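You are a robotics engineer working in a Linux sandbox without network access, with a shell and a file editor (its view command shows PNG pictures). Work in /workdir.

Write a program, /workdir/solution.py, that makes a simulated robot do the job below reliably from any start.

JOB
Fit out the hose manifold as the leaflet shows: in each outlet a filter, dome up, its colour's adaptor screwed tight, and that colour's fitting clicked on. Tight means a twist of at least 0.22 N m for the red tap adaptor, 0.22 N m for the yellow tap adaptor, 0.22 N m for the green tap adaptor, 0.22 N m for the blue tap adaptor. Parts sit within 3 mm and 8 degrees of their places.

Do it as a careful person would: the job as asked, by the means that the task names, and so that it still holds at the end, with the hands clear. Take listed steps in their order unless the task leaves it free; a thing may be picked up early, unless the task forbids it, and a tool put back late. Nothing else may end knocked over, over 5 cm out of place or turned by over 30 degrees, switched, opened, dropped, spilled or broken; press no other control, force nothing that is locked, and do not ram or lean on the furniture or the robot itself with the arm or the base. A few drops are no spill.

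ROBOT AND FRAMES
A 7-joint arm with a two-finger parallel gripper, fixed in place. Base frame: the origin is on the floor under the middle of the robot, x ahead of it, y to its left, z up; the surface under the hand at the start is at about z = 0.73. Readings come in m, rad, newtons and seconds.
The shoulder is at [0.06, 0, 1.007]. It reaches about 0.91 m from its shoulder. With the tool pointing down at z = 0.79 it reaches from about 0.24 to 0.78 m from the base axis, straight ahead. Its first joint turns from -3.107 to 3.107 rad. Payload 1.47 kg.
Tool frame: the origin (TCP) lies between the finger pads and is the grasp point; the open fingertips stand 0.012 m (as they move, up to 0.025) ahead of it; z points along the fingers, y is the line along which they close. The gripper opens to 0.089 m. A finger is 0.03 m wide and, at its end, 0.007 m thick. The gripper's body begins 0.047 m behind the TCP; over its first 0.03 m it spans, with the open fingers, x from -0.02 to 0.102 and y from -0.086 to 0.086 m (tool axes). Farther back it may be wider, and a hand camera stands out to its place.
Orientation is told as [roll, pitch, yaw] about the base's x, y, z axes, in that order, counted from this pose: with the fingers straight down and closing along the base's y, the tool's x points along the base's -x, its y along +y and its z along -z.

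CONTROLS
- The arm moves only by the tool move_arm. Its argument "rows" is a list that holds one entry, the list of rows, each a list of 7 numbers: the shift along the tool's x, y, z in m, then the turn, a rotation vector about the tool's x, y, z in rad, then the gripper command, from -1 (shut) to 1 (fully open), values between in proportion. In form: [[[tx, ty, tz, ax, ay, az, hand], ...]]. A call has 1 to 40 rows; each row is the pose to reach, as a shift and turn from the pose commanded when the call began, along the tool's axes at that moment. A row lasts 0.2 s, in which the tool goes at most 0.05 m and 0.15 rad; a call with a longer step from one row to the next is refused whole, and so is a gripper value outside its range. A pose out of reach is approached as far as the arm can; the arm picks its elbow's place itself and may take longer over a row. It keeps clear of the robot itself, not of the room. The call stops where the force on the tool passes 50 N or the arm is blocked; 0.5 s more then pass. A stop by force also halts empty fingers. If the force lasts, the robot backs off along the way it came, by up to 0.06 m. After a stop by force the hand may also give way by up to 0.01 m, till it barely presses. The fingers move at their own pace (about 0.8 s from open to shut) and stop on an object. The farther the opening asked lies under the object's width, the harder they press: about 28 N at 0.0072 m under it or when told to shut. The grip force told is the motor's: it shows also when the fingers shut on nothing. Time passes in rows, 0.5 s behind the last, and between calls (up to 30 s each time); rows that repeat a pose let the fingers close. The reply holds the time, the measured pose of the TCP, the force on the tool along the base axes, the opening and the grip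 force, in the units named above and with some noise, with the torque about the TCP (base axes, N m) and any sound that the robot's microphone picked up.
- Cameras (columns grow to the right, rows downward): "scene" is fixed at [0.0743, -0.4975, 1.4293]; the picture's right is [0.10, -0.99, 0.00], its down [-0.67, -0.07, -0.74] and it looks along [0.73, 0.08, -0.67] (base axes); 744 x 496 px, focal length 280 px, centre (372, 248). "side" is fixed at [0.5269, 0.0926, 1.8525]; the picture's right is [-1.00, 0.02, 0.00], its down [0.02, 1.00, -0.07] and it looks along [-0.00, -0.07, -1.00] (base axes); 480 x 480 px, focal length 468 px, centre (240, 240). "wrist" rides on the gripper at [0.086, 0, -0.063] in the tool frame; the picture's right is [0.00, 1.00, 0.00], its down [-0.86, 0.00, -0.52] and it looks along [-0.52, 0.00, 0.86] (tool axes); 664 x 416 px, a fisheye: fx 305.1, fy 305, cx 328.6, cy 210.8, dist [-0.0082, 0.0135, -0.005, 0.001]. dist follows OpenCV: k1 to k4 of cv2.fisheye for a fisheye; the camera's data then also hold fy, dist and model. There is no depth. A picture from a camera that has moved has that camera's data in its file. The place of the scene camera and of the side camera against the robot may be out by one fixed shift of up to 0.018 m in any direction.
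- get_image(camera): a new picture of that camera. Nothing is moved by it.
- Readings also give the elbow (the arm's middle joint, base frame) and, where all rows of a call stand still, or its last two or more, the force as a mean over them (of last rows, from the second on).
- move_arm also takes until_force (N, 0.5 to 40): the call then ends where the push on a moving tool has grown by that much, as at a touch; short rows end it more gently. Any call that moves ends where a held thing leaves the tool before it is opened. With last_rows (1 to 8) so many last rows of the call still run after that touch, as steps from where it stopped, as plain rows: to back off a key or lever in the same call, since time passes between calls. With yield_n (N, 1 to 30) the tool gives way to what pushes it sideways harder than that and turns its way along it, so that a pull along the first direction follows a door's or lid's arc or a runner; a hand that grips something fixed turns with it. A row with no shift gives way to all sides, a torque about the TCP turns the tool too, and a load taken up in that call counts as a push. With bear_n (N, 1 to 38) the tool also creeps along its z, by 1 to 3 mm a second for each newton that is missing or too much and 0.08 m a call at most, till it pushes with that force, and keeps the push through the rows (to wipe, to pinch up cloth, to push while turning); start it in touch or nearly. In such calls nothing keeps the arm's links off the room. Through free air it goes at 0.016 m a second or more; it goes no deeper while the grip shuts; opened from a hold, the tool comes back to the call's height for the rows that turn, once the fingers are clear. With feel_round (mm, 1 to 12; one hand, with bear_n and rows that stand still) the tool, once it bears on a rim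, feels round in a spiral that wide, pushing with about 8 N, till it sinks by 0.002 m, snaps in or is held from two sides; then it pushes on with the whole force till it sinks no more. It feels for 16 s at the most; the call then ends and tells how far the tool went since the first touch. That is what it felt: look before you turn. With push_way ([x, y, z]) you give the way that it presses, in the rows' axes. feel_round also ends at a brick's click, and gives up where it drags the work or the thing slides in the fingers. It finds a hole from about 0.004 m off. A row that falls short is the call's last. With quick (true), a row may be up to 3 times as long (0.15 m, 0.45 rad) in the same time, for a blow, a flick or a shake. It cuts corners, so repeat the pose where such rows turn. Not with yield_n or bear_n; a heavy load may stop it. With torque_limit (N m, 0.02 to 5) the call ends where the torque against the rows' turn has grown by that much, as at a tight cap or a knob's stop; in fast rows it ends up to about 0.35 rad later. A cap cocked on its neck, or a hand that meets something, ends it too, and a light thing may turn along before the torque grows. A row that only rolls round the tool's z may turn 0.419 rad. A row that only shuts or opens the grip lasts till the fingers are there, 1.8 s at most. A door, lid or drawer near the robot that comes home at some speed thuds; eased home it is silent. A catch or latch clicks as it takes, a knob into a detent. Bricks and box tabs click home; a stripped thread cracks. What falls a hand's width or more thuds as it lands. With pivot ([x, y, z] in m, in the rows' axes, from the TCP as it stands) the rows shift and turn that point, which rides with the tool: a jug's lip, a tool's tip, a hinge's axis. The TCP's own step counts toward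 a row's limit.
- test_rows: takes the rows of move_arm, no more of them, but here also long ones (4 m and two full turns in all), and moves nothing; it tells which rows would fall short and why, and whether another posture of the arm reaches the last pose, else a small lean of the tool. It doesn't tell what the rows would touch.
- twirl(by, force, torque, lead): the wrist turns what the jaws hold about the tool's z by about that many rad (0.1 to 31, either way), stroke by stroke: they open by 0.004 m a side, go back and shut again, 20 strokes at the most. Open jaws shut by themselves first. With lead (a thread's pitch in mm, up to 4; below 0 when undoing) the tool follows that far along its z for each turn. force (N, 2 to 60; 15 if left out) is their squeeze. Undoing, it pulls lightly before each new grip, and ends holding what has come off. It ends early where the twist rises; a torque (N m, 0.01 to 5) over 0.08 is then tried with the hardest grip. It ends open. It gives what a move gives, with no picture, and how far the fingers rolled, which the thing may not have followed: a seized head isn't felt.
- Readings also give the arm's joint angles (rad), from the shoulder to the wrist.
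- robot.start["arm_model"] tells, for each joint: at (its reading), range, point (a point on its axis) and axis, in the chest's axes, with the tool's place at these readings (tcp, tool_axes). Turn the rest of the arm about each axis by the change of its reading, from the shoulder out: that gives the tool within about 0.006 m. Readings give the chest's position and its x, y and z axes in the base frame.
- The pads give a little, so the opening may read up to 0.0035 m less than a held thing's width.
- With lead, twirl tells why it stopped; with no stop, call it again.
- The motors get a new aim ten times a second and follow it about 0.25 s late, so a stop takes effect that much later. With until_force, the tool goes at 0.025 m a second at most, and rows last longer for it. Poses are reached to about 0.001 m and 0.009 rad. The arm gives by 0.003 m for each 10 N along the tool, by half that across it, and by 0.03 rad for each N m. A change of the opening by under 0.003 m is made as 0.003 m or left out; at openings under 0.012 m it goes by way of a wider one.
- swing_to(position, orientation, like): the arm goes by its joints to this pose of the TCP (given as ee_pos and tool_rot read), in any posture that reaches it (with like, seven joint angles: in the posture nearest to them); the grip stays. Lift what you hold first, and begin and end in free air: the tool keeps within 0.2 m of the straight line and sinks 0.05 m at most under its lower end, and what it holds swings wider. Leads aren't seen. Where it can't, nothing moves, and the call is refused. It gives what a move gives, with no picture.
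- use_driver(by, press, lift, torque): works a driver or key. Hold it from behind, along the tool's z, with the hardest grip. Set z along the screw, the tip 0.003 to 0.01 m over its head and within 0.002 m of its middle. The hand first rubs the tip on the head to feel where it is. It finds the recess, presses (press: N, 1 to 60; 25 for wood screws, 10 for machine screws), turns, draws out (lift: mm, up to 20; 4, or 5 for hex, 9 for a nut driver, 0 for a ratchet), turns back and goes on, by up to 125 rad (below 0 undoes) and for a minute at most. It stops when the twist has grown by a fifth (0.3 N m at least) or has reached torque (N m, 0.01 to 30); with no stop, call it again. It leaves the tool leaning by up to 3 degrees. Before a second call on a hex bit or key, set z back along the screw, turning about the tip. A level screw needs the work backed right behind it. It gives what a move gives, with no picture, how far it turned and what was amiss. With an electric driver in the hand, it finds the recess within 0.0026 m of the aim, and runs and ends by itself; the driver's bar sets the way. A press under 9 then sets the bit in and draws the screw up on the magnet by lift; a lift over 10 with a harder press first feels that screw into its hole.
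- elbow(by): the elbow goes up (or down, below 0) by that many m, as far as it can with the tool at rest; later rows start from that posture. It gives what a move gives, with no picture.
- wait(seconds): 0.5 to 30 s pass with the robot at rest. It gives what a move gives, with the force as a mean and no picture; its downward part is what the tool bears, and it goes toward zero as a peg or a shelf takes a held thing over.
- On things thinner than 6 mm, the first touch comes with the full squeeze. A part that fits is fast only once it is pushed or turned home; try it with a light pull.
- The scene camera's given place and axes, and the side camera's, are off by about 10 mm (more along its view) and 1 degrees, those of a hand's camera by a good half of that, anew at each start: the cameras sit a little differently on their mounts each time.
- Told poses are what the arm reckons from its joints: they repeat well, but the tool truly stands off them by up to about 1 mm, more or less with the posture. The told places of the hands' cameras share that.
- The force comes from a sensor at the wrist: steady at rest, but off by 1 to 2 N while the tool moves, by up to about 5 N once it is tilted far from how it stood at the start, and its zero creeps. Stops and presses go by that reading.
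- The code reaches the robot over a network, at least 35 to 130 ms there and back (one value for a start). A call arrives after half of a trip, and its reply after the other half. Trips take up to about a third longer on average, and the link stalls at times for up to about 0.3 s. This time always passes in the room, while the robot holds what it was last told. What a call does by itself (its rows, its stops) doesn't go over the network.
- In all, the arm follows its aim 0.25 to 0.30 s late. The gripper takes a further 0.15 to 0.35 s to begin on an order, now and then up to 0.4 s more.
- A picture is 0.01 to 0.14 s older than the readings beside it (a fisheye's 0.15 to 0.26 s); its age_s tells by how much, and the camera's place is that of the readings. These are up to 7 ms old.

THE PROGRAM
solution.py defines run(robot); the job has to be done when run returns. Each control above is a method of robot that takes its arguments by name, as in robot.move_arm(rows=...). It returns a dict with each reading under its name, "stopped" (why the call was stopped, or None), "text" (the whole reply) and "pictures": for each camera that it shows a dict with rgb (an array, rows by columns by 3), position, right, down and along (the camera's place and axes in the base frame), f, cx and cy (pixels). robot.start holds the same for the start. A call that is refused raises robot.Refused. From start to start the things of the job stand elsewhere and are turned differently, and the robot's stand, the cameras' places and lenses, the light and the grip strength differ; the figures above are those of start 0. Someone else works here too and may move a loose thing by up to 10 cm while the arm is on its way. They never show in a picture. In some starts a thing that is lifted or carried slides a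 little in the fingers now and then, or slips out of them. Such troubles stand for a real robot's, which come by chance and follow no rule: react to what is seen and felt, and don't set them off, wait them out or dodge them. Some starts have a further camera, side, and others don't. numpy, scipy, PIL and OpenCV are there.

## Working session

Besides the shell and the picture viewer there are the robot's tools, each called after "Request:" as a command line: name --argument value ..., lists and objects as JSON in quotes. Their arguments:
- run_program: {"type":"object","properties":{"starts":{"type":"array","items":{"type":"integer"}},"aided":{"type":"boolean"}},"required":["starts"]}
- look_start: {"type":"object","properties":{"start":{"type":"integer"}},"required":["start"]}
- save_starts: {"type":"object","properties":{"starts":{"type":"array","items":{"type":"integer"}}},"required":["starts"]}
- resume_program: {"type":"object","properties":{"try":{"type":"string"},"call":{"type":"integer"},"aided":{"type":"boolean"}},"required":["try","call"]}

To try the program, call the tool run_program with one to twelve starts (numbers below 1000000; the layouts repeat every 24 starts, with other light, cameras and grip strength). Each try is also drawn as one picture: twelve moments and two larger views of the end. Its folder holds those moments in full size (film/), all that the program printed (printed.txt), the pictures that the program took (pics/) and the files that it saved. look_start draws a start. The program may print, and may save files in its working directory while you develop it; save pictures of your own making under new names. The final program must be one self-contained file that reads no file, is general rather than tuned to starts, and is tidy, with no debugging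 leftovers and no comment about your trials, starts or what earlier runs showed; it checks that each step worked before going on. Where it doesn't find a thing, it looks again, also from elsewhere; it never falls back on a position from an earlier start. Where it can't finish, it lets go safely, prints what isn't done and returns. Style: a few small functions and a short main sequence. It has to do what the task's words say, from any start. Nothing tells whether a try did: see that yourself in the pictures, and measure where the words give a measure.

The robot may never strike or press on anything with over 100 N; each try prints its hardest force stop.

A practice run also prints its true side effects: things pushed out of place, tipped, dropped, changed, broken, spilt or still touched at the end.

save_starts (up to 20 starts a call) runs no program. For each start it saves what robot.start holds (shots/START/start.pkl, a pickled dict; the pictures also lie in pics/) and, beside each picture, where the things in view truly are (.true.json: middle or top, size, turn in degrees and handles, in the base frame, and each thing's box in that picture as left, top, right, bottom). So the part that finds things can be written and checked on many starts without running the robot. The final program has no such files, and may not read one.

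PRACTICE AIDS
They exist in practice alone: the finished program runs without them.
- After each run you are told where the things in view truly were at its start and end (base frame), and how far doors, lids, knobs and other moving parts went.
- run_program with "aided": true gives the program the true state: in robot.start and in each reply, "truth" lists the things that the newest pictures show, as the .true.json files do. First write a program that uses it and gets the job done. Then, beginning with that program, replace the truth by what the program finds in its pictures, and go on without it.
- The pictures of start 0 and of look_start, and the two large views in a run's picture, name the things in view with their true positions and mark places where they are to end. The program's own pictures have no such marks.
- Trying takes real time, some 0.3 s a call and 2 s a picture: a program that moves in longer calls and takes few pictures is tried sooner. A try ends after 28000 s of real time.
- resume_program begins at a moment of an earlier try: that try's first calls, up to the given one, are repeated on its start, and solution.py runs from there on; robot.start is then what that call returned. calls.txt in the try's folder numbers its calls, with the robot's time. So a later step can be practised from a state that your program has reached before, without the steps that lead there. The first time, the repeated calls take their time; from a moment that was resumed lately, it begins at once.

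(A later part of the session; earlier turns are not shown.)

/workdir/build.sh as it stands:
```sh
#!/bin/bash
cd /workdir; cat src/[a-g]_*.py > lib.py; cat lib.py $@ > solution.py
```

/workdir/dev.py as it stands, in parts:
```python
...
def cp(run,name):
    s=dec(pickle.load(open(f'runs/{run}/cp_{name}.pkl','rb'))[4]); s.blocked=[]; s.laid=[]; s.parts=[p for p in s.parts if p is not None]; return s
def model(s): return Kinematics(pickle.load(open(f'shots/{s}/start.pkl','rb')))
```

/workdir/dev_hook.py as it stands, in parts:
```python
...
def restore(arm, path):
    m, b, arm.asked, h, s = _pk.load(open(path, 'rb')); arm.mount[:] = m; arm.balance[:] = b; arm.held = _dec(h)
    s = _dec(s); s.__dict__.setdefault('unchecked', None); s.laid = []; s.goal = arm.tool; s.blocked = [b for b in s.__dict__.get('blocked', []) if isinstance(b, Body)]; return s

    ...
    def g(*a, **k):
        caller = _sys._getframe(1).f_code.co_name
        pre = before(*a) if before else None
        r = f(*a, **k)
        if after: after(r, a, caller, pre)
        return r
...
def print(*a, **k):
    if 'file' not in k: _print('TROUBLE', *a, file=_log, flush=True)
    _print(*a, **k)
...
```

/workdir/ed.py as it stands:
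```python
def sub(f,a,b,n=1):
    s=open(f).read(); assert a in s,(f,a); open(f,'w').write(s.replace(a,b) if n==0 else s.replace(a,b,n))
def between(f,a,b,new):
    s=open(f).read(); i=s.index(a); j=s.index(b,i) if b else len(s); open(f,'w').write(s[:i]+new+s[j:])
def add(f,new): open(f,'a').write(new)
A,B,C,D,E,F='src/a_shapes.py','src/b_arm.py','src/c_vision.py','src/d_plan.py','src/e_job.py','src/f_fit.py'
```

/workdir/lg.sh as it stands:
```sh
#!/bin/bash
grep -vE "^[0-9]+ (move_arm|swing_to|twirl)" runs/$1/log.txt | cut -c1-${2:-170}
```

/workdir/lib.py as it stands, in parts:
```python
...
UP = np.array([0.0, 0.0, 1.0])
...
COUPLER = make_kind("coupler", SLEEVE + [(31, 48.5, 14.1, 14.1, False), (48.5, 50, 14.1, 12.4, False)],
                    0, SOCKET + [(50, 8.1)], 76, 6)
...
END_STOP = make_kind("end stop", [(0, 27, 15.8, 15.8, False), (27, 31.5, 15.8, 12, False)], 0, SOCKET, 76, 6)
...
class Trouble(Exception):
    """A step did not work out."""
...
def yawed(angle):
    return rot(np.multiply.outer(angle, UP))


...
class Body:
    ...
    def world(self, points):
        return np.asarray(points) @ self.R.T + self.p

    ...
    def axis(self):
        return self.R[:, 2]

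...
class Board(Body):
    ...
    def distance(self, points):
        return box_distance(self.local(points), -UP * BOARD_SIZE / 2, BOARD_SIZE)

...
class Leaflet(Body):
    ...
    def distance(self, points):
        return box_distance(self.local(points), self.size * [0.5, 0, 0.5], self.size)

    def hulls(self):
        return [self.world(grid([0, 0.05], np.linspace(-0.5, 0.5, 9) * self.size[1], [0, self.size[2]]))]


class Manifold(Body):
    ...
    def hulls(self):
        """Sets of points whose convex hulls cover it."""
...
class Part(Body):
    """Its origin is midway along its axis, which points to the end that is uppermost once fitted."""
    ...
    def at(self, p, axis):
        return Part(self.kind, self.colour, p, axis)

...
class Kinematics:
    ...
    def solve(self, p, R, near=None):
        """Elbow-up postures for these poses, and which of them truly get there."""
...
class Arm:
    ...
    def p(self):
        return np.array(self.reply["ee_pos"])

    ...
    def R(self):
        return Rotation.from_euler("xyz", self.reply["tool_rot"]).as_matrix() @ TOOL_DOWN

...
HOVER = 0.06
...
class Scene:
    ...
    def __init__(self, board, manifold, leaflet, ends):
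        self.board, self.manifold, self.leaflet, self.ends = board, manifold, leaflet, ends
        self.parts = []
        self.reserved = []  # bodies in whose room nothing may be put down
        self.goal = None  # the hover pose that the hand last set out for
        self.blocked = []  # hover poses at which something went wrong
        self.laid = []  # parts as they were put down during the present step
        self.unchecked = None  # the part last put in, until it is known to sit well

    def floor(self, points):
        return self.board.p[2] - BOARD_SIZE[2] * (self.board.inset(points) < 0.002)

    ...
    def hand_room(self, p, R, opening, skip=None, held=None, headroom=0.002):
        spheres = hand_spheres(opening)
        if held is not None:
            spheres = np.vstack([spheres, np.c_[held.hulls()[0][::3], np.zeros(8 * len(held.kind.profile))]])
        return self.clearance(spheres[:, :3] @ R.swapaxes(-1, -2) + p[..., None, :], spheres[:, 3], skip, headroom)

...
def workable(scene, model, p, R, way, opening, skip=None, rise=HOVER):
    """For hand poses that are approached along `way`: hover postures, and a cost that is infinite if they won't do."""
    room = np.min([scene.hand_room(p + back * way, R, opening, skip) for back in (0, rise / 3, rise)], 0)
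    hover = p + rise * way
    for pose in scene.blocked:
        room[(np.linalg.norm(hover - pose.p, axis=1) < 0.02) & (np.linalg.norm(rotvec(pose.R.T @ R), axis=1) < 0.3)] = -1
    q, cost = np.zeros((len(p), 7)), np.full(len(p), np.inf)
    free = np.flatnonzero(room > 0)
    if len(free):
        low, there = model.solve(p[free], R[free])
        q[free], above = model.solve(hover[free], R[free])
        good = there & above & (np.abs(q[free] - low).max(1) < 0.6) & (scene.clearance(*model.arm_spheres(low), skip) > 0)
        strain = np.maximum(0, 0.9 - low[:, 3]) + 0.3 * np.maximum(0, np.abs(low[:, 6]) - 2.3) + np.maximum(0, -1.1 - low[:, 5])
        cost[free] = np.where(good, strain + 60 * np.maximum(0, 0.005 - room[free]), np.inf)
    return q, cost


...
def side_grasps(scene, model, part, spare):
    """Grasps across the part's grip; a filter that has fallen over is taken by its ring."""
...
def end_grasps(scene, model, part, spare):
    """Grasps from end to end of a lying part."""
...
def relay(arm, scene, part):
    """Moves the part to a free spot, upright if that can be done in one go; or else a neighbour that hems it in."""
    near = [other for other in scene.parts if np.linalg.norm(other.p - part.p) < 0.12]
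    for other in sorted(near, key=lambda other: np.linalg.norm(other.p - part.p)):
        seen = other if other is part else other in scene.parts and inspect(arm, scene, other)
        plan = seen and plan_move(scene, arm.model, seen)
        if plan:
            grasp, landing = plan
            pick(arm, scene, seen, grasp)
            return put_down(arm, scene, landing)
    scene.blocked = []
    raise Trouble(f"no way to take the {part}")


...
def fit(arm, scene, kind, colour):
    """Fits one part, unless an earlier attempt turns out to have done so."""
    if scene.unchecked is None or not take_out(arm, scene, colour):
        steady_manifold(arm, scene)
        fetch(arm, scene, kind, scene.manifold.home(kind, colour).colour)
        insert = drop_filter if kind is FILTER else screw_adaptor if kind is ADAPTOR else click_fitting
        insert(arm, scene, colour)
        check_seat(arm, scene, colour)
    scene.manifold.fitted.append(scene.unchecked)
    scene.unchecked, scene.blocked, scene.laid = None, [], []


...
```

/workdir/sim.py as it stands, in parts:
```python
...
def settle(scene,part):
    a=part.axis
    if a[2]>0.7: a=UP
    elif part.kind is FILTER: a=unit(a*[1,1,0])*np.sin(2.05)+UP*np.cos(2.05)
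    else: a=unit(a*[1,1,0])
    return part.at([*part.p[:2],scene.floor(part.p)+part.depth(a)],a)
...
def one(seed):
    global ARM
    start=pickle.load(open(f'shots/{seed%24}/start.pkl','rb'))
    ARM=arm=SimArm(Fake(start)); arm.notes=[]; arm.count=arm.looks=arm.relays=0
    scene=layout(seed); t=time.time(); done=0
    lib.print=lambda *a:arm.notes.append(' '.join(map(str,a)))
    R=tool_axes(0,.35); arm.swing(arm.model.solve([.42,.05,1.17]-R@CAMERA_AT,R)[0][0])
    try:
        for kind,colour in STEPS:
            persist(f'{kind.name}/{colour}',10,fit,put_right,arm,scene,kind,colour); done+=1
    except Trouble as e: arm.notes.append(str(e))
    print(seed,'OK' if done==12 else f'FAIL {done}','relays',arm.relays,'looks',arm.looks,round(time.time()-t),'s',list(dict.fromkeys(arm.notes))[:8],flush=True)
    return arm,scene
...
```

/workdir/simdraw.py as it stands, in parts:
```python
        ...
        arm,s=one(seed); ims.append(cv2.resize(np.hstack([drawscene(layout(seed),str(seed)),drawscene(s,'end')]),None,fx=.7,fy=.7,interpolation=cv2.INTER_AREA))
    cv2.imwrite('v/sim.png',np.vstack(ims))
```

```bash
cd /workdir; cat sim_a.txt sim_b.txt | grep -v "OK.*\[\]" | cut -c1-420; cat sim_a.txt sim_b.txt | wc -l; for s in 103 106 107; do echo == $s; ./lg.sh 031_start$s 200 | grep -B8 -A12 "TROUBLE filter"; done
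```

```text
8 OK relays 9 looks 107 5 s ['1 views of green end stop [0.645 0.311 0.758]']
214 OK relays 13 looks 122 13 s ['no move for green adaptor [ 0.766 -0.449  0.748] [ 0.695 -0.719 -0.   ]']
362 OK relays 13 looks 127 13 s ['1 views of blue coupler [ 0.57  -0.002  0.758]']
376 OK relays 13 looks 126 15 s ['no move for yellow reducer [ 0.724 -0.246  0.758] [ 0.998  0.063 -0.   ]']
514 FAIL 7 relays 16 looks 117 17 s ['no move for blue adaptor [0.804 0.347 0.748] [-0.821  0.571  0.   ]', 'adaptor/blue: no way to take the blue adaptor', 'no move for blue adaptor [0.804 0.347 0.748] [-0.821  0.571 -0.   ]', '10 attempts at the adaptor/blue failed']
155 OK relays 11 looks 115 8 s ['1 views of green end stop [ 0.618 -0.118  0.758]']
489 FAIL 8 relays 16 looks 123 32 s ['no move for red coupler [ 0.845 -0.235  0.746] [-0.732 -0.681 -0.   ]', 'coupler/red: no way to take the red coupler', 'no move for red coupler [ 0.845 -0.235  0.746] [-0.732 -0.681  0.   ]', '10 attempts at the coupler/red failed']
533 OK relays 11 looks 118 9 s ['no move for green adaptor [0.678 0.41  0.76 ] [-0.732 -0.681  0.   ]']
549 FAIL 6 relays 15 looks 105 9 s ['no move for green adaptor [ 0.768 -0.392  0.748] [0.802 0.598 0.   ]', 'adaptor/green: no way to take the green adaptor', 'no move for green adaptor [ 0.768 -0.392  0.748] [ 0.802  0.598 -0.   ]', '10 attempts at the adaptor/green failed']
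577 OK relays 10 looks 111 7 s ['1 views of green end stop [0.583 0.039 0.758]']
593 OK relays 14 looks 130 14 s ['no move for yellow reducer [0.692 0.484 0.758] [-0.961 -0.275 -0.   ]']
603 FAIL 11 relays 18 looks 149 11 s ['no move for blue coupler [ 0.765 -0.353  0.746] [0.762 0.647 0.   ]', 'coupler/blue: no way to take the blue coupler', 'no move for blue coupler [ 0.765 -0.353  0.746] [ 0.762  0.647 -0.   ]', '10 attempts at the coupler/blue failed']
637 OK relays 12 looks 124 9 s ['coupler/blue: there is no free way']
639 OK relays 12 looks 119 8 s ['1 views of green end stop [ 0.663 -0.182  0.758]']
713
== 103
pick filter [ 0.0864  0.0168 -0.    ] [ 0. -0.  1.] 0.87 18
short filter 6.3
seat filter [ 0.1369 -0.2063 -0.0911] [ 0.0027 -0.0007  1.    ] 0.61 20
CHECKPOINT 1 call 77
inspect filter 0.92 [ 0.568  -0.1691  0.7494] [ 0. -0.  1.] 22
pick filter [-0.1072 -0.2304 -0.    ] [ 0. -0.  1.] 0.88 24
short filter 6.2
seat filter [ 0.0816 -0.4221 -0.0326] [0.0033 0.0018 1.    ] 0.58 26
TROUBLE filter of the yellow outlet: the filter is not at its place
lower take_out  -0.6
CHECKPOINT 2 call 123
inspect filter 0.9 [0.7402 0.1403 0.7494] [ 0. -0.  1.] 31
pick filter [-0.0229  0.0177 -0.    ] [0. 0. 1.] 0.86 33
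short filter 6.1
seat filter [ 0.595  -0.2524  0.1802] [ 0.003  -0.0036  1.    ] 0.6 35
CHECKPOINT 3 call 153
inspect filter 0.91 [0.6654 0.4015 0.7494] [ 0. -0.  1.] 37
relay filter [0.6654 0.4015 0.7494] [ 0. -0.  1.] w 0.014 tool z [ 0.0594  0.1632 -0.9848] -> [0.6136 0.1588 0.7494] [0. 0. 1.] [ 0.0868  0.1504 -0.9848]
pick filter [ 0.1515 -0.1096 -0.    ] [0. 0. 1.] 0.86 39
put filter -0.6
inspect filter 0.91 [0.614  0.1592 0.7494] [ 0. -0.  1.] 41
== 106
CHECKPOINT 0 call 42
inspect filter 0.93 [0.4764 0.1165 0.7494] [0. 0. 1.] 14
pick filter [-0.2274 -0.0248 -0.    ] [ 0. -0.  1.] 0.82 16
short filter 6.1
seat filter [-0.3635 -0.6456 -0.2715] [0.0074 0.0024 1.    ] 0.69 18
CHECKPOINT 1 call 71
inspect filter 0.92 [0.558  0.235  0.7494] [0. 0. 1.] 20
pick filter [-0.1981  0.0546 -0.    ] [0. 0. 1.] 0.88 22
TROUBLE filter of the yellow outlet: the fingers stopped at 0.0084 instead of 0.0142
nothing filter 0.18 [0.5484 0.2192 0.7511] [-0.7465 -0.5264 -0.407 ] 26
inspect filter 0.87 [ 0.6018 -0.2871  0.7494] [0. 0. 1.] 28
pick filter [-0.017   0.1572 -0.    ] [ 0. -0.  1.] 0.81 30
short filter 5.8
seat filter [ 0.0128  0.3115 -0.1639] [ 0.0023 -0.0044  1.    ] 0.75 32
CHECKPOINT 2 call 131
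inspect filter 0.94 [0.6411 0.3796 0.7494] [0. 0. 1.] 34
pick filter [-0.0037  0.3322 -0.    ] [0. 0. 1.] 0.78 36
short filter 5.5
seat filter [ 0.6882 -0.3273 -0.0936] [0.0018 0.0013 1.    ] 0.75 38
CHECKPOINT 3 call 160
parts ['green end stop 0.66 0.15', 'yellow adaptor 0.64 0.29', 'red adaptor 0.65 -0.04', 'green adaptor 0.77 0.15', 'filter 0.60 0.32', 'blue adaptor 0.65 0.02', 'red coupler 0.71 0.32', 'blue coupler
== 107
inspect filter 0.91 [ 0.6301 -0.23    0.7494] [ 0. -0.  1.] 35
pick filter [-0.3796  0.1331  0.    ] [ 0. -0.  1.] 0.85 37
short filter 6.0
seat filter [-0.6684 -0.8242 -0.2514] [0.0023 0.0032 1.    ] 0.73 39
CHECKPOINT 3 call 174
inspect filter 0.65 [ 0.8086 -0.3203  0.7374] [ 0. -0.  1.] 41
relay filter [ 0.8086 -0.3203  0.7374] [ 0. -0.  1.] w 0.014 tool z [ 0.7071  0.     -0.7071] -> [ 0.6707 -0.0696  0.7494] [ 0. -0.  1.] [ 0.7071 -0.     -0.7071]
pick filter [0.2013 0.0268 0.    ] [0. 0. 1.] 0.81 43
TROUBLE filter of the blue outlet: the fingers stopped at 0.0209 instead of 0.0142
inspect filter 0.7 [ 0.809  -0.3202  0.7374] [-0. -0.  1.] 47
relay filter [ 0.809  -0.3202  0.7374] [-0. -0.  1.] w 0.014 tool z [ 0.5736  0.     -0.8192] -> [ 0.6307 -0.2296  0.7494] [0. 0. 1.] [ 0.5736  0.     -0.8192]
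pick filter [1.0919 0.1255 0.    ] [ 0. -0.  1.] 0.5 49
TROUBLE filter of the blue outlet: the filter has moved
inspect filter 0.73 [ 0.809  -0.3202  0.7374] [ 0. -0.  1.] 53
relay filter [ 0.809  -0.3202  0.7374] [ 0. -0.  1.] w 0.014 tool z [ 0.8529  0.1504 -0.5   ] -> [ 0.6307 -0.0696  0.7494] [0. 0. 1.] [ 0.433 -0.75  -0.5  ]
pick filter [0.6595 0.1148 0.    ] [-0. -0.  1.] 0.88 55
REFUSED swing_to swing_to was refused: it found no way there; nothing moved
put filter 3.7
inspect filter 0.85 [ 0.6317 -0.0714  0.7494] [0. 0. 1.] 57
pick filter [-0.5626 -0.1484  0.    ] [ 0. -0.  1.] 0.88 59
short filter 7.0
seat filter [-0.5865 -1.1173 -0.0727] [0.0008 0.0076 1.    ] 0.76 61
CHECKPOINT 4 call 290
inspect red adaptor 0.84 [ 0.6758 -0.1557  0.7611] [-0.9023 -0.4308 -0.0174] 63
relay red adaptor [ 0.6758 -0.1557  0.7611] [-0.9023 -0.4308 -0.0174] w 0.035 tool z [ 0.3955  0.1888 -0.8988] -> [ 0.6707 -0.1496  0.7652] [0. 0. 1.] [-0.     -0.9063 -0.4226]
```

```bash
cd /workdir && pkill -f sim.py; OMP_NUM_THREADS=1 python3 simdraw.py 514 489 549 603 | cut -c1-100
```

```text
514 FAIL 7 relays 16 looks 117 8 s ['no move for blue adaptor [0.804 0.347 0.748] [-0.821  0.571  0.
489 FAIL 8 relays 16 looks 123 8 s ['no move for red coupler [ 0.845 -0.235  0.746] [-0.732 -0.681 -
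549 FAIL 6 relays 15 looks 105 8 s ['no move for green adaptor [ 0.768 -0.392  0.748] [0.802 0.598 0
603 FAIL 11 relays 18 looks 149 9 s ['no move for blue coupler [ 0.765 -0.353  0.746] [0.762 0.647 0
```

View /workdir/v/sim.png

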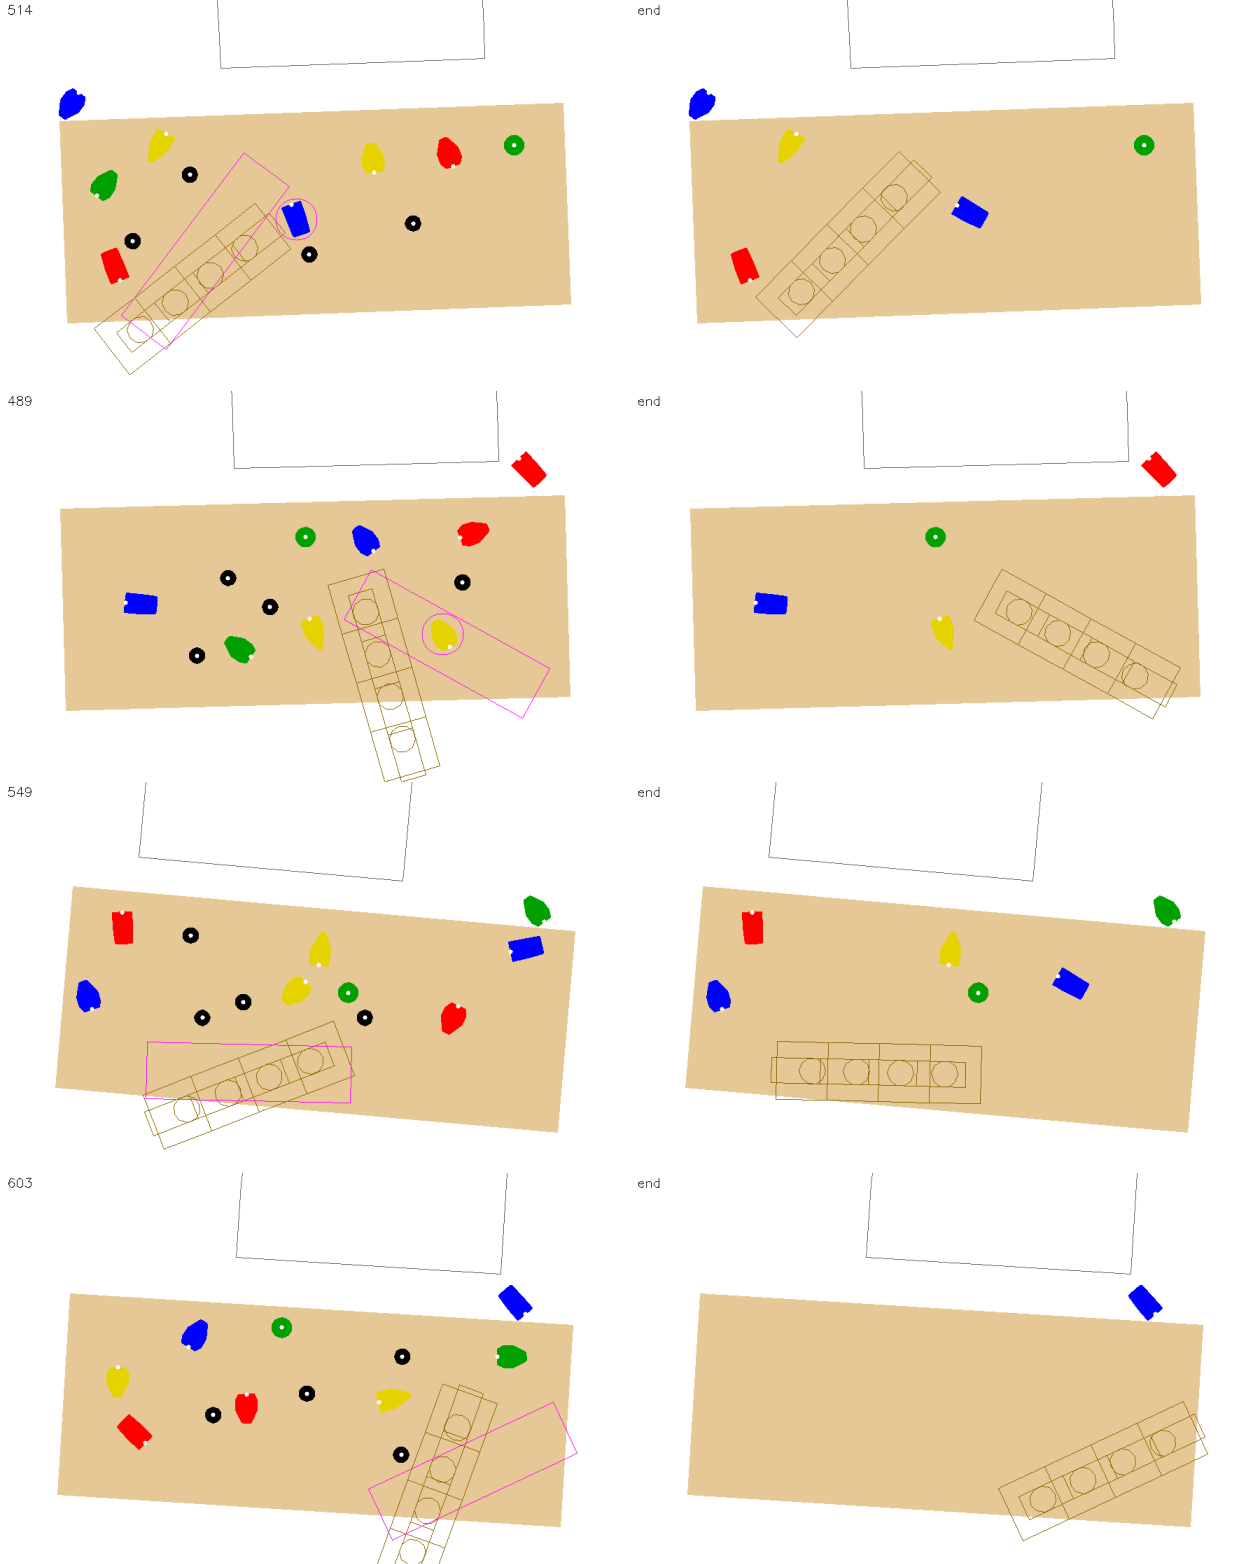

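```bash
cd /workdir && cat > t26.py <<'E'
from sim import *
import sim
for seed in (514,489,549,603):
    arm,s=one(seed)
    part=max(s.parts,key=lambda p:np.hypot(*p.p[:2])); m=arm.model
    pickle.dump((part.kind.name,part.colour,part.p,part.axis),open(f'v/p{seed}.pkl','wb'))
    for spare in (0.013,0.007):
        print(spare,len(side_grasps(s,m,part,spare)),len(end_grasps(s,m,part,spare)))
    W=lib.workable
    def wk(scene, model, p, R, way, opening, skip=None, rise=HOVER):
        room = np.min([scene.hand_room(p + back * way, R, opening, skip) for back in (0, rise / 3, rise)], 0)
        low,there=model.solve(p,R); q,above=model.solve(p+rise*way,R)
        ok=there&above
        print('  n',len(p),'room',(room>0).sum(),'reach',ok.sum(),'both',(ok&(room>0)).sum(),'best room of reachable',room[ok].max() if ok.any() else None)
        if len(p)<30:
            for i in range(len(p)): print('    ',R[i][:,2],round(room[i],4),there[i],above[i],low[i])
        return W(scene,model,p,R,way,opening,skip,rise)
    lib.workable=wk
    lib.side_grasps(s,m,part,0.007); lib.end_grasps(s,m,part,0.007)
    lib.workable=W
E
OMP_NUM_THREADS=1 python3 t26.py | cut -c1-170
```

```text
514 FAIL 7 relays 16 looks 117 8 s ['no move for blue adaptor [0.804 0.347 0.748] [-0.821  0.571  0.   ]', 'adaptor/blue: no way to take the blue adaptor', 'no move for b
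0.013 0 0
0.007 0 0
  n 122 room 40 reach 2 both 0 best room of reachable -0.0025482212405122367
  n 24 room 6 reach 5 both 0 best room of reachable -0.0011243085646100975
     [-0.322 -0.464 -0.825] -0.0092 False False [ 1.225  1.329 -1.287  1.317 -2.84  -0.848  1.923]
     [-0.248 -0.357 -0.9  ] -0.0014 False False [ 0.373  1.359 -2.934  0.62  -2.934  2.021 -0.629]
     [-0.169 -0.243 -0.955] -0.0015 False False [ 0.359  1.436 -2.934  0.62  -2.934  1.907 -0.602]
     [-0.085 -0.123 -0.989] -0.0015 False False [-0.498  1.868 -2.152  0.62  -2.769  2.542  0.488]
     [ 0.  0. -1.] 0.0017 False False [ 0.429  1.909 -0.008  0.62   0.053  2.957 -0.474]
     [ 0.085  0.123 -0.989] 0.0009 False False [ 0.422  1.628  0.046  0.62   0.03   1.611 -0.54 ]
     [ 0.169  0.243 -0.955] 0.0004 False False [ 0.398  1.617  0.082  0.62   0.081  1.26  -0.591]
     [ 0.248  0.357 -0.9  ] -0.0011 False False [ 0.346  1.302  0.112  0.661  0.189  0.818 -0.71 ]
     [ 0.322  0.464 -0.825] -0.0011 True True [ 0.344  1.344  0.097  0.692  0.407  0.645 -0.891]
     [ 0.389  0.56  -0.732] -0.0032 True True [ 0.291  1.252  0.195  0.93   0.643  0.429 -1.186]
     [ 0.447  0.643 -0.622] -0.0044 True True [ 0.219  1.231  0.324  1.026  0.952  0.319 -1.578]
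     [ 0.495  0.712 -0.498] -0.004 True True [ 0.128  1.262  0.475  1.042  1.247  0.293 -1.988]
     [ 0.322  0.464 -0.825] -0.0045 True True [0.344 1.343 0.098 0.695 0.407 0.644 2.25 ]
     [ 0.248  0.357 -0.9  ] -0.0011 False False [0.337 1.212 0.115 0.817 0.19  0.758 2.422]
     [ 0.169  0.243 -0.955] 0.0004 False False [0.398 1.616 0.082 0.62  0.081 1.26  2.551]
     [ 0.085  0.123 -0.989] 0.0009 False False [0.422 1.628 0.046 0.62  0.03  1.61  2.602]
     [-0. -0. -1.] 0.0017 False False [ 0.429  1.909 -0.007  0.62   0.051  2.957  2.665]
     [-0.085 -0.123 -0.989] -0.0015 False False [-0.508  1.864 -2.149  0.62  -2.77   2.534 -2.645]
     [-0.169 -0.243 -0.955] -0.0015 False False [ 0.358  1.435 -2.934  0.62  -2.934  1.905  2.54 ]
     [-0.248 -0.357 -0.9  ] -0.0014 False False [ 0.378  1.373 -2.934  0.62  -2.934  2.039  2.513]
     [-0.322 -0.464 -0.825] -0.0092 False False [ 1.225  1.329 -1.288  1.317 -2.84  -0.848 -1.219]
     [-0.389 -0.56  -0.732] -0.0412 False False [ 0.943  1.503 -1.264  0.772 -2.79  -1.23  -1.157]
     [-0.447 -0.643 -0.622] -0.0717 False False [ 0.652  1.662 -1.301  0.62  -2.783 -1.533 -1.054]
     [-0.495 -0.712 -0.498] -0.0961 False False [ 0.688  1.716 -1.362  0.62  -2.798 -1.538 -1.143]
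489 FAIL 8 relays 16 looks 123 8 s ['no move for red coupler [ 0.845 -0.235  0.746] [-0.732 -0.681 -0.   ]', 'coupler/red: no way to take the red coupler', 'no move for r
0.013 0 0
0.007 0 0
  n 90 room 26 reach 0 both 0 best room of reachable None
  n 24 room 8 reach 5 both 0 best room of reachable -0.002197761896131068
     [ 0.385 -0.413 -0.825] -0.007 True True [-0.191  1.316 -0.103  0.748 -0.419  0.622 -2.225]
     [ 0.296 -0.319 -0.9  ] -0.0097 False False [-0.218  1.508 -0.097  0.62  -0.191  0.932 -2.441]
     [ 0.201 -0.216 -0.955] -0.0109 False False [-0.245  1.606 -0.077  0.62  -0.09   1.226 -2.535]
     [ 0.102 -0.109 -0.989] -0.0123 False False [-0.266  1.615 -0.043  0.62  -0.035  1.518 -2.584]
     [-0.  0. -1.] -0.015 False False [-0.277  1.909  0.014  0.62  -0.085  2.957 -2.692]
     [-0.102  0.109 -0.989] -0.0073 False False [0.464 1.909 2.21  0.919 2.75  2.655 2.793]
     [-0.201  0.216 -0.955] 0.0007 False False [-0.164  1.4    2.904  0.62   2.904  1.854 -2.528]
     [-0.296  0.319 -0.9  ] 0.0019 False False [-0.263  1.546  2.904  0.62   2.904  2.234 -2.521]
     [-0.385  0.413 -0.825] 0.0014 False False [-1.105  1.355  1.325  1.344  2.8   -0.842  1.256]
     [-0.464  0.499 -0.732] 0.0025 False False [-0.824  1.517  1.311  0.812  2.756 -1.225  1.183]
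     [-0.533  0.574 -0.622] 0.0012 False False [-0.53   1.664  1.349  0.62   2.75  -1.529  1.069]
     [-0.591  0.635 -0.498] -0.0182 False False [-0.568  1.72   1.414  0.62   2.762 -1.538  1.159]
     [-0.385  0.413 -0.825] 0.0014 False False [-1.105  1.355  1.325  1.344  2.8   -0.842 -1.885]
     [-0.296  0.319 -0.9  ] 0.0019 False False [-0.263  1.546  2.904  0.62   2.904  2.234  0.621]
     [-0.201  0.216 -0.955] 0.0007 False False [-0.164  1.4    2.904  0.62   2.904  1.854  0.613]
     [-0.102  0.109 -0.989] -0.0073 False False [ 0.468  1.909  2.208  0.912  2.751  2.653 -0.352]
     [ 0. -0. -1.] -0.015 False False [-0.277  1.909  0.014  0.62  -0.084  2.957  0.451]
     [ 0.102 -0.109 -0.989] -0.0123 False False [-0.266  1.615 -0.043  0.62  -0.035  1.518  0.558]
     [ 0.201 -0.216 -0.955] -0.0109 False False [-0.244  1.594 -0.078  0.62  -0.09   1.221  0.607]
     [ 0.296 -0.319 -0.9  ] -0.0097 False False [-0.218  1.508 -0.097  0.62  -0.191  0.932  0.701]
     [ 0.385 -0.413 -0.825] -0.007 True True [-0.191  1.315 -0.103  0.749 -0.419  0.622  0.916]
     [ 0.464 -0.499 -0.732] -0.005 True True [-0.143  1.245 -0.196  0.939 -0.649  0.43   1.197]
     [ 0.533 -0.574 -0.622] -0.003 True True [-0.074  1.233 -0.321  1.024 -0.955  0.325  1.583]
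     [ 0.591 -0.635 -0.498] -0.0022 True True [ 0.012  1.259 -0.461  1.041 -1.258  0.305  1.991]
549 FAIL 6 relays 15 looks 105 8 s ['no move for green adaptor [ 0.768 -0.392  0.748] [0.802 0.598 0.   ]', 'adaptor/green: no way to take the green adaptor', 'no move fo
0.013 0 0
0.007 0 0
  n 128 room 52 reach 6 both 0 best room of reachable -0.0009622230323809138
  n 24 room 4 reach 5 both 0 best room of reachable -0.0022535935114000854
     [-0.338  0.453 -0.825] -0.0015 False False [-0.366  1.146  2.904  0.62   2.904  1.958  0.572]
     [-0.26   0.349 -0.9  ] -0.0014 False False [-0.359  1.223  2.904  0.62   2.904  1.867  0.544]
     [-0.177  0.237 -0.955] -0.0015 False False [-0.276  1.336  2.904  0.62   2.904  1.804  0.477]
     [-0.089  0.12  -0.989] -0.0015 False False [ 0.597  1.859  1.89   0.62   2.765  2.371 -1.234]
     [ 0. -0. -1.] 0.0017 False False [-0.504  1.909  0.002  0.62  -0.012  2.957  0.413]
     [ 0.089 -0.12  -0.989] 0.0003 False False [-0.493  1.614 -0.034  0.62  -0.029  1.5    0.439]
     [ 0.177 -0.237 -0.955] -0.0007 False False [-0.472  1.586 -0.06   0.62  -0.077  1.173  0.485]
     [ 0.26  -0.349 -0.9  ] -0.0003 False True [-0.448  1.374 -0.059  0.62  -0.205  0.794  0.597]
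     [ 0.338 -0.453 -0.825] -0.0023 True True [-0.411  1.208 -0.115  0.962 -0.384  0.47   0.806]
     [ 0.408 -0.546 -0.732] -0.0031 True True [-0.328  1.164 -0.266  1.129 -0.585  0.252  1.101]
     [ 0.468 -0.628 -0.622] -0.0044 True True [-0.153  1.22  -0.574  1.203 -0.664  0.065  1.415]
     [ 0.519 -0.695 -0.498] -0.004 True True [ 0.093  1.431 -0.936  1.302 -0.07  -0.119  1.224]
     [ 0.338 -0.453 -0.825] -0.0023 True True [-0.411  1.208 -0.115  0.963 -0.384  0.469 -2.335]
     [ 0.26  -0.349 -0.9  ] -0.0003 False True [-0.448  1.373 -0.058  0.62  -0.205  0.794 -2.544]
     [ 0.177 -0.237 -0.955] -0.0007 False False [-0.461  1.383 -0.063  0.62  -0.081  1.046 -2.645]
     [ 0.089 -0.12  -0.989] 0.0003 False False [-0.493  1.613 -0.034  0.62  -0.029  1.5   -2.703]
     [-0.  0. -1.] 0.0017 False False [-0.504  1.909  0.002  0.62  -0.011  2.957 -2.729]
     [-0.089  0.12  -0.989] -0.0015 False False [0.596 1.86  1.889 0.62  2.765 2.372 1.905]
     [-0.177  0.237 -0.955] -0.0015 False False [-0.276  1.336  2.904  0.62   2.904  1.804 -2.665]
     [-0.26   0.349 -0.9  ] -0.0014 False False [-0.359  1.223  2.904  0.62   2.904  1.867 -2.598]
     [-0.338  0.453 -0.825] -0.0015 False False [-0.366  1.146  2.904  0.62   2.904  1.958 -2.57 ]
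     [-0.408  0.546 -0.732] -0.0022 False False [-1.331  1.418  1.323  1.396  2.787 -0.88   1.281]
     [-0.468  0.628 -0.622] -0.0256 False False [-1.022  1.575  1.311  0.785  2.763 -1.287  1.163]
     [-0.519  0.695 -0.498] -0.0509 False False [-1.059  1.662  1.353  0.837  2.725 -1.307  1.25 ]
603 FAIL 11 relays 18 looks 149 9 s ['no move for blue coupler [ 0.765 -0.353  0.746] [0.762 0.647 0.   ]', 'coupler/blue: no way to take the blue coupler', 'no move for 
0.013 0 0
0.007 0 0
  n 82 room 10 reach 6 both 0 best room of reachable -0.0016241426015631815
  n 24 room 4 reach 7 both 0 best room of reachable -0.0011394159010726917
     [-0.365  0.431 -0.825] -0.0138 False False [-0.338  1.184  2.904  0.62   2.904  2.     0.553]
     [-0.281  0.332 -0.9  ] -0.0077 False False [-0.338  1.246  2.904  0.62   2.904  1.895  0.535]
     [-0.191  0.225 -0.955] -0.001 False False [-0.211  1.521  2.904  0.62   2.904  1.979  0.405]
     [-0.097  0.114 -0.989] -0.0006 False False [ 0.014  1.909  1.421  0.62   2.393  2.712 -2.075]
     [ 0. -0. -1.] -0.0005 False False [-0.47   1.618 -0.     0.62  -0.     1.93   0.397]
     [ 0.097 -0.114 -0.989] 0.0002 False False [-0.45   1.555 -0.028  0.62  -0.031  1.347  0.423]
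     [ 0.191 -0.225 -0.955] 0.0002 False False [-0.425  1.388 -0.043  0.62  -0.101  0.99   0.484]
     [ 0.281 -0.332 -0.9  ] -0.0011 True True [-0.399  1.174 -0.061  0.959 -0.239  0.615  0.624]
     [ 0.365 -0.431 -0.825] -0.0024 True True [-0.349  1.104 -0.145  1.166 -0.4    0.365  0.827]
     [ 0.441 -0.52  -0.732] -0.0022 True True [-0.238  1.102 -0.333  1.272 -0.558  0.161  1.1  ]
     [ 0.507 -0.597 -0.622] -0.0026 True True [ 0.012  1.216 -0.695  1.376 -0.333 -0.064  1.181]
     [ 0.561 -0.661 -0.498] -0.0019 True True [ 0.184  1.401 -0.883  1.424  0.212 -0.206  0.92 ]
     [ 0.365 -0.431 -0.825] -0.0024 True True [-0.349  1.104 -0.145  1.165 -0.4    0.365 -2.315]
     [ 0.281 -0.332 -0.9  ] -0.0011 True True [-0.399  1.175 -0.061  0.958 -0.239  0.615 -2.518]
     [ 0.191 -0.225 -0.955] 0.0002 False False [-0.425  1.388 -0.043  0.62  -0.101  0.99  -2.657]
     [ 0.097 -0.114 -0.989] 0.0002 False False [-0.45   1.555 -0.029  0.62  -0.031  1.348 -2.719]
     [-0.  0. -1.] -0.0005 False False [-0.47   1.618 -0.     0.62  -0.     1.934 -2.745]
     [-0.097  0.114 -0.989] -0.0006 False False [0.019 1.909 1.426 0.62  2.397 2.709 1.074]
     [-0.191  0.225 -0.955] -0.001 False False [-0.211  1.521  2.904  0.62   2.904  1.979 -2.736]
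     [-0.281  0.332 -0.9  ] -0.0077 False False [-0.338  1.246  2.904  0.62   2.904  1.895 -2.607]
     [-0.365  0.431 -0.825] -0.0138 False False [-0.338  1.184  2.904  0.62   2.904  2.    -2.588]
     [-0.441  0.52  -0.732] -0.0101 False False [-1.343  1.401  1.339  1.48   2.796 -0.848  1.275]
     [-0.507  0.597 -0.622] -0.0071 False False [-1.016  1.56   1.31   0.854  2.762 -1.278  1.158]
     [-0.561  0.661 -0.498] -0.0053 False False [-1.049  1.643  1.339  0.903  2.733 -1.3    1.247]
```

```bash
cd /workdir && cat > e.py <<'E'
from ed import *
sub(D,"""        self.laid = []  #""","""        self.leeway = 0.0  # how much of the safety margin a grasp may use up, once none was found without
        self.laid = []  #""")
sub(D,"    free = np.flatnonzero(room > 0)\n","    free = np.flatnonzero(room > -scene.leeway)\n")
sub(E,"""    scene.blocked = []
    raise Trouble(f"no way""","""    scene.blocked, scene.leeway = [], min(scene.leeway + 0.0015, 0.003)
    raise Trouble(f"no way""")
sub(F,"scene.unchecked, scene.blocked, scene.laid = None, [], []","scene.unchecked, scene.blocked, scene.laid, scene.leeway = None, [], [], 0.0")
sub('dev.py',"s.blocked=[]; s.laid=[];","s.blocked=[]; s.laid=[]; s.leeway=0.0;")
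sub('dev_hook.py',"s.laid = []; s.goal","s.laid = []; s.leeway = 0.0; s.goal")
E
python3 e.py; ./build.sh dev_hook.py; cat > sim2.py <<'E'
"""As sim.py, with parts dropped at random."""
from sim import *
import sim
G=[None]
_pick=lib.pick
def pick(arm,scene,part,grasp):
    _pick(arm,scene,part,grasp); g=G[0]; u=g.uniform
    if u()<0.2 and arm.__dict__.setdefault('drops',0)<4:
        arm.drops+=1
        for _ in range(1000):
            c=scene.manifold.world([u(-.15,.15),0,0]) if u()<.6 else part.p
            p=c+yawed(u(0,7))[:,0]*u(0,.12); r=u()
            new=settle(scene,Part(part.kind,part.colour,p,UP if r<.15 else yawed(u(0,7))[:,0]))
            if r>.9 and part.kind in (COUPLER,END_STOP): new=new.at([*p[:2],scene.floor(p)+part.kind.length/2],-UP)
            h=new.hulls()[0]
            if np.hypot(*p[:2])>.88 or scene.manifold.distance(h).min()<.001 or scene.leaflet.distance(h).min()<.002 or np.ptp(scene.floor(h))>0: continue
            if all(o.distance(h).min()>.001 and np.linalg.norm(o.p-new.p)>.025 for o in scene.parts): break
        scene.parts.append(new); arm.width=None; arm.held=None
        raise Trouble('drop')
lib.pick=pick
_settle=sim.settle
sim.settle=lambda scene,part: part if part.axis[2]<-.99 else _settle(scene,part)
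_one=one
def one(seed): G[0]=np.random.default_rng(seed+10**6); return _one(seed)
if __name__=='__main__':
    for seed in range(*map(int,sys.argv[1:])): one(seed)
E
export OMP_NUM_THREADS=1 OPENBLAS_NUM_THREADS=1; for s in 514 489 549 603; do python3 sim.py $s $((s+1)) | cut -c1-60; done
sed -i "s/list(dict.fromkeys(arm.notes))\[:8\]/[n for n in dict.fromkeys(arm.notes) if not n.endswith('drop')][-4:]/" sim.py
(nohup python3 sim2.py 1000 1600 2 > sim_a.txt 2>&1 &) ; (nohup python3 sim2.py 1001 1600 2 > sim_b.txt 2>&1 &) ; sleep 500; cat sim_a.txt sim_b.txt | grep -v "OK.*\[\]" | cut -c1-330; cat sim_a.txt sim_b.txt | wc -l
```

```text
514 OK relays 13 looks 129 8 s ['no move for blue adaptor [0
489 OK relays 12 looks 126 7 s ['no move for red coupler [ 0
549 OK relays 14 looks 131 8 s ['no move for green adaptor [
603 OK relays 11 looks 121 6 s ['no move for blue coupler [ 
1006 OK relays 13 looks 144 8 s ['short 0.053 in recover']
1022 FAIL 11 relays 21 looks 161 16 s ['1 views of blue coupler [0.637 0.106 0.767]', 'no move for blue coupler [0.637 0.106 0.767] [ 0. -0. -1.]', 'coupler/blue: no way to take the blue coupler', '10 attempts at the coupler/blue failed']
1044 OK relays 16 looks 139 9 s ['1 views of yellow reducer [ 0.592 -0.046  0.758]']
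1046 OK relays 18 looks 157 11 s ['no move for filter [0.564 0.176 0.75 ] [-0.511  0.725 -0.461]', 'no move for filter [ 0.691 -0.09   0.75 ] [ 0.176 -0.87  -0.461]', 'no move for blue coupler [0.704 0.025 0.758] [-0.974  0.225 -0.   ]', 'filter/blue: no way to take the filter']
1088 FAIL 1 relays 13 looks 78 6 s ['no move for filter [0.539 0.177 0.75 ] [-0.419  0.782 -0.461]', 'filter/yellow: no way to take the filter', '10 attempts at the filter/yellow failed']
1092 OK relays 14 looks 148 8 s ['short 0.061 in recover']
1001 OK relays 17 looks 151 10 s ['no move for filter [ 0.598 -0.152  0.75 ] [ 0.567 -0.683 -0.461]', 'filter/yellow: no way to take the filter']
1029 FAIL 2 relays 9 looks 64 4 s ['no move for filter [ 0.448 -0.04   0.738] [-0.424 -0.78  -0.461]', 'filter/green: no way to take the filter', '10 attempts at the filter/green failed']
1033 FAIL 6 relays 19 looks 130 11 s ['no move for green adaptor [0.63  0.307 0.76 ] [-0.186  0.983  0.   ]', 'adaptor/green: no way to take the green adaptor', 'no move for green adaptor [0.63  0.307 0.76 ] [-0.186  0.983 -0.   ]', '10 attempts at the adaptor/green failed']
1041 OK relays 15 looks 146 8 s ['no move for filter [0.639 0.512 0.75 ] [ 0.823 -0.331 -0.461]']
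1053 OK relays 16 looks 156 9 s ['short 0.040 in recover']
1055 OK relays 14 looks 152 8 s ['short 0.026 in recover']
1063 OK relays 18 looks 165 11 s ['no move for filter [0.495 0.027 0.75 ] [-0.367  0.808 -0.461]', 'filter/blue: no way to take the filter']
1065 FAIL 8 relays 21 looks 152 17 s ['no move for yellow adaptor [ 0.544 -0.039  0.76 ] [-0.821 -0.57   0.   ]', 'no move for red coupler [0.63  0.181 0.767] [ 0. -0. -1.]', 'coupler/red: no way to take the red coupler', '10 attempts at the coupler/red failed']
1083 OK relays 17 looks 152 11 s ['short 0.022 in recover']
1093 OK relays 19 looks 171 11 s ['no move for filter [0.561 0.355 0.75 ] [ 0.887  0.022 -0.461]', 'no move for filter [ 0.508 -0.003  0.75 ] [-0.453 -0.763 -0.461]', 'filter/blue: no way to take the filter']
1095 FAIL 8 relays 20 looks 160 17 s ['no move for red coupler [ 0.667 -0.238  0.767] [ 0. -0. -1.]', 'coupler/red: no way to take the red coupler', '10 attempts at the coupler/red failed']
107
```

```bash
cd /workdir && sed -e 's/from sim import/from sim2 import/' -e "s/ims.append(.*/ims.append(cv2.resize(drawscene(s,str(seed)),None,fx=.7,fy=.7,interpolation=cv2.INTER_AREA))/" -e "s/np.vstack(ims)/np.vstack([np.hstack(ims[i:i+2]) for i in range(0,len(ims),2)])/" simdraw.py > simdraw2.py; OMP_NUM_THREADS=1 python3 simdraw2.py 1022 1088 1029 1033 1065 1095 | cut -c1-60
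```

```text
1022 FAIL 11 relays 21 looks 161 22 s ['1 views of blue coup
1088 FAIL 1 relays 13 looks 78 9 s ['no move for filter [0.5
1029 FAIL 2 relays 9 looks 64 6 s ['no move for filter [ 0.4
1033 FAIL 6 relays 19 looks 130 19 s ['no move for green ada
1065 FAIL 8 relays 21 looks 152 29 s ['no move for yellow ad
1095 FAIL 8 relays 20 looks 160 28 s ['no move for red coupl
```

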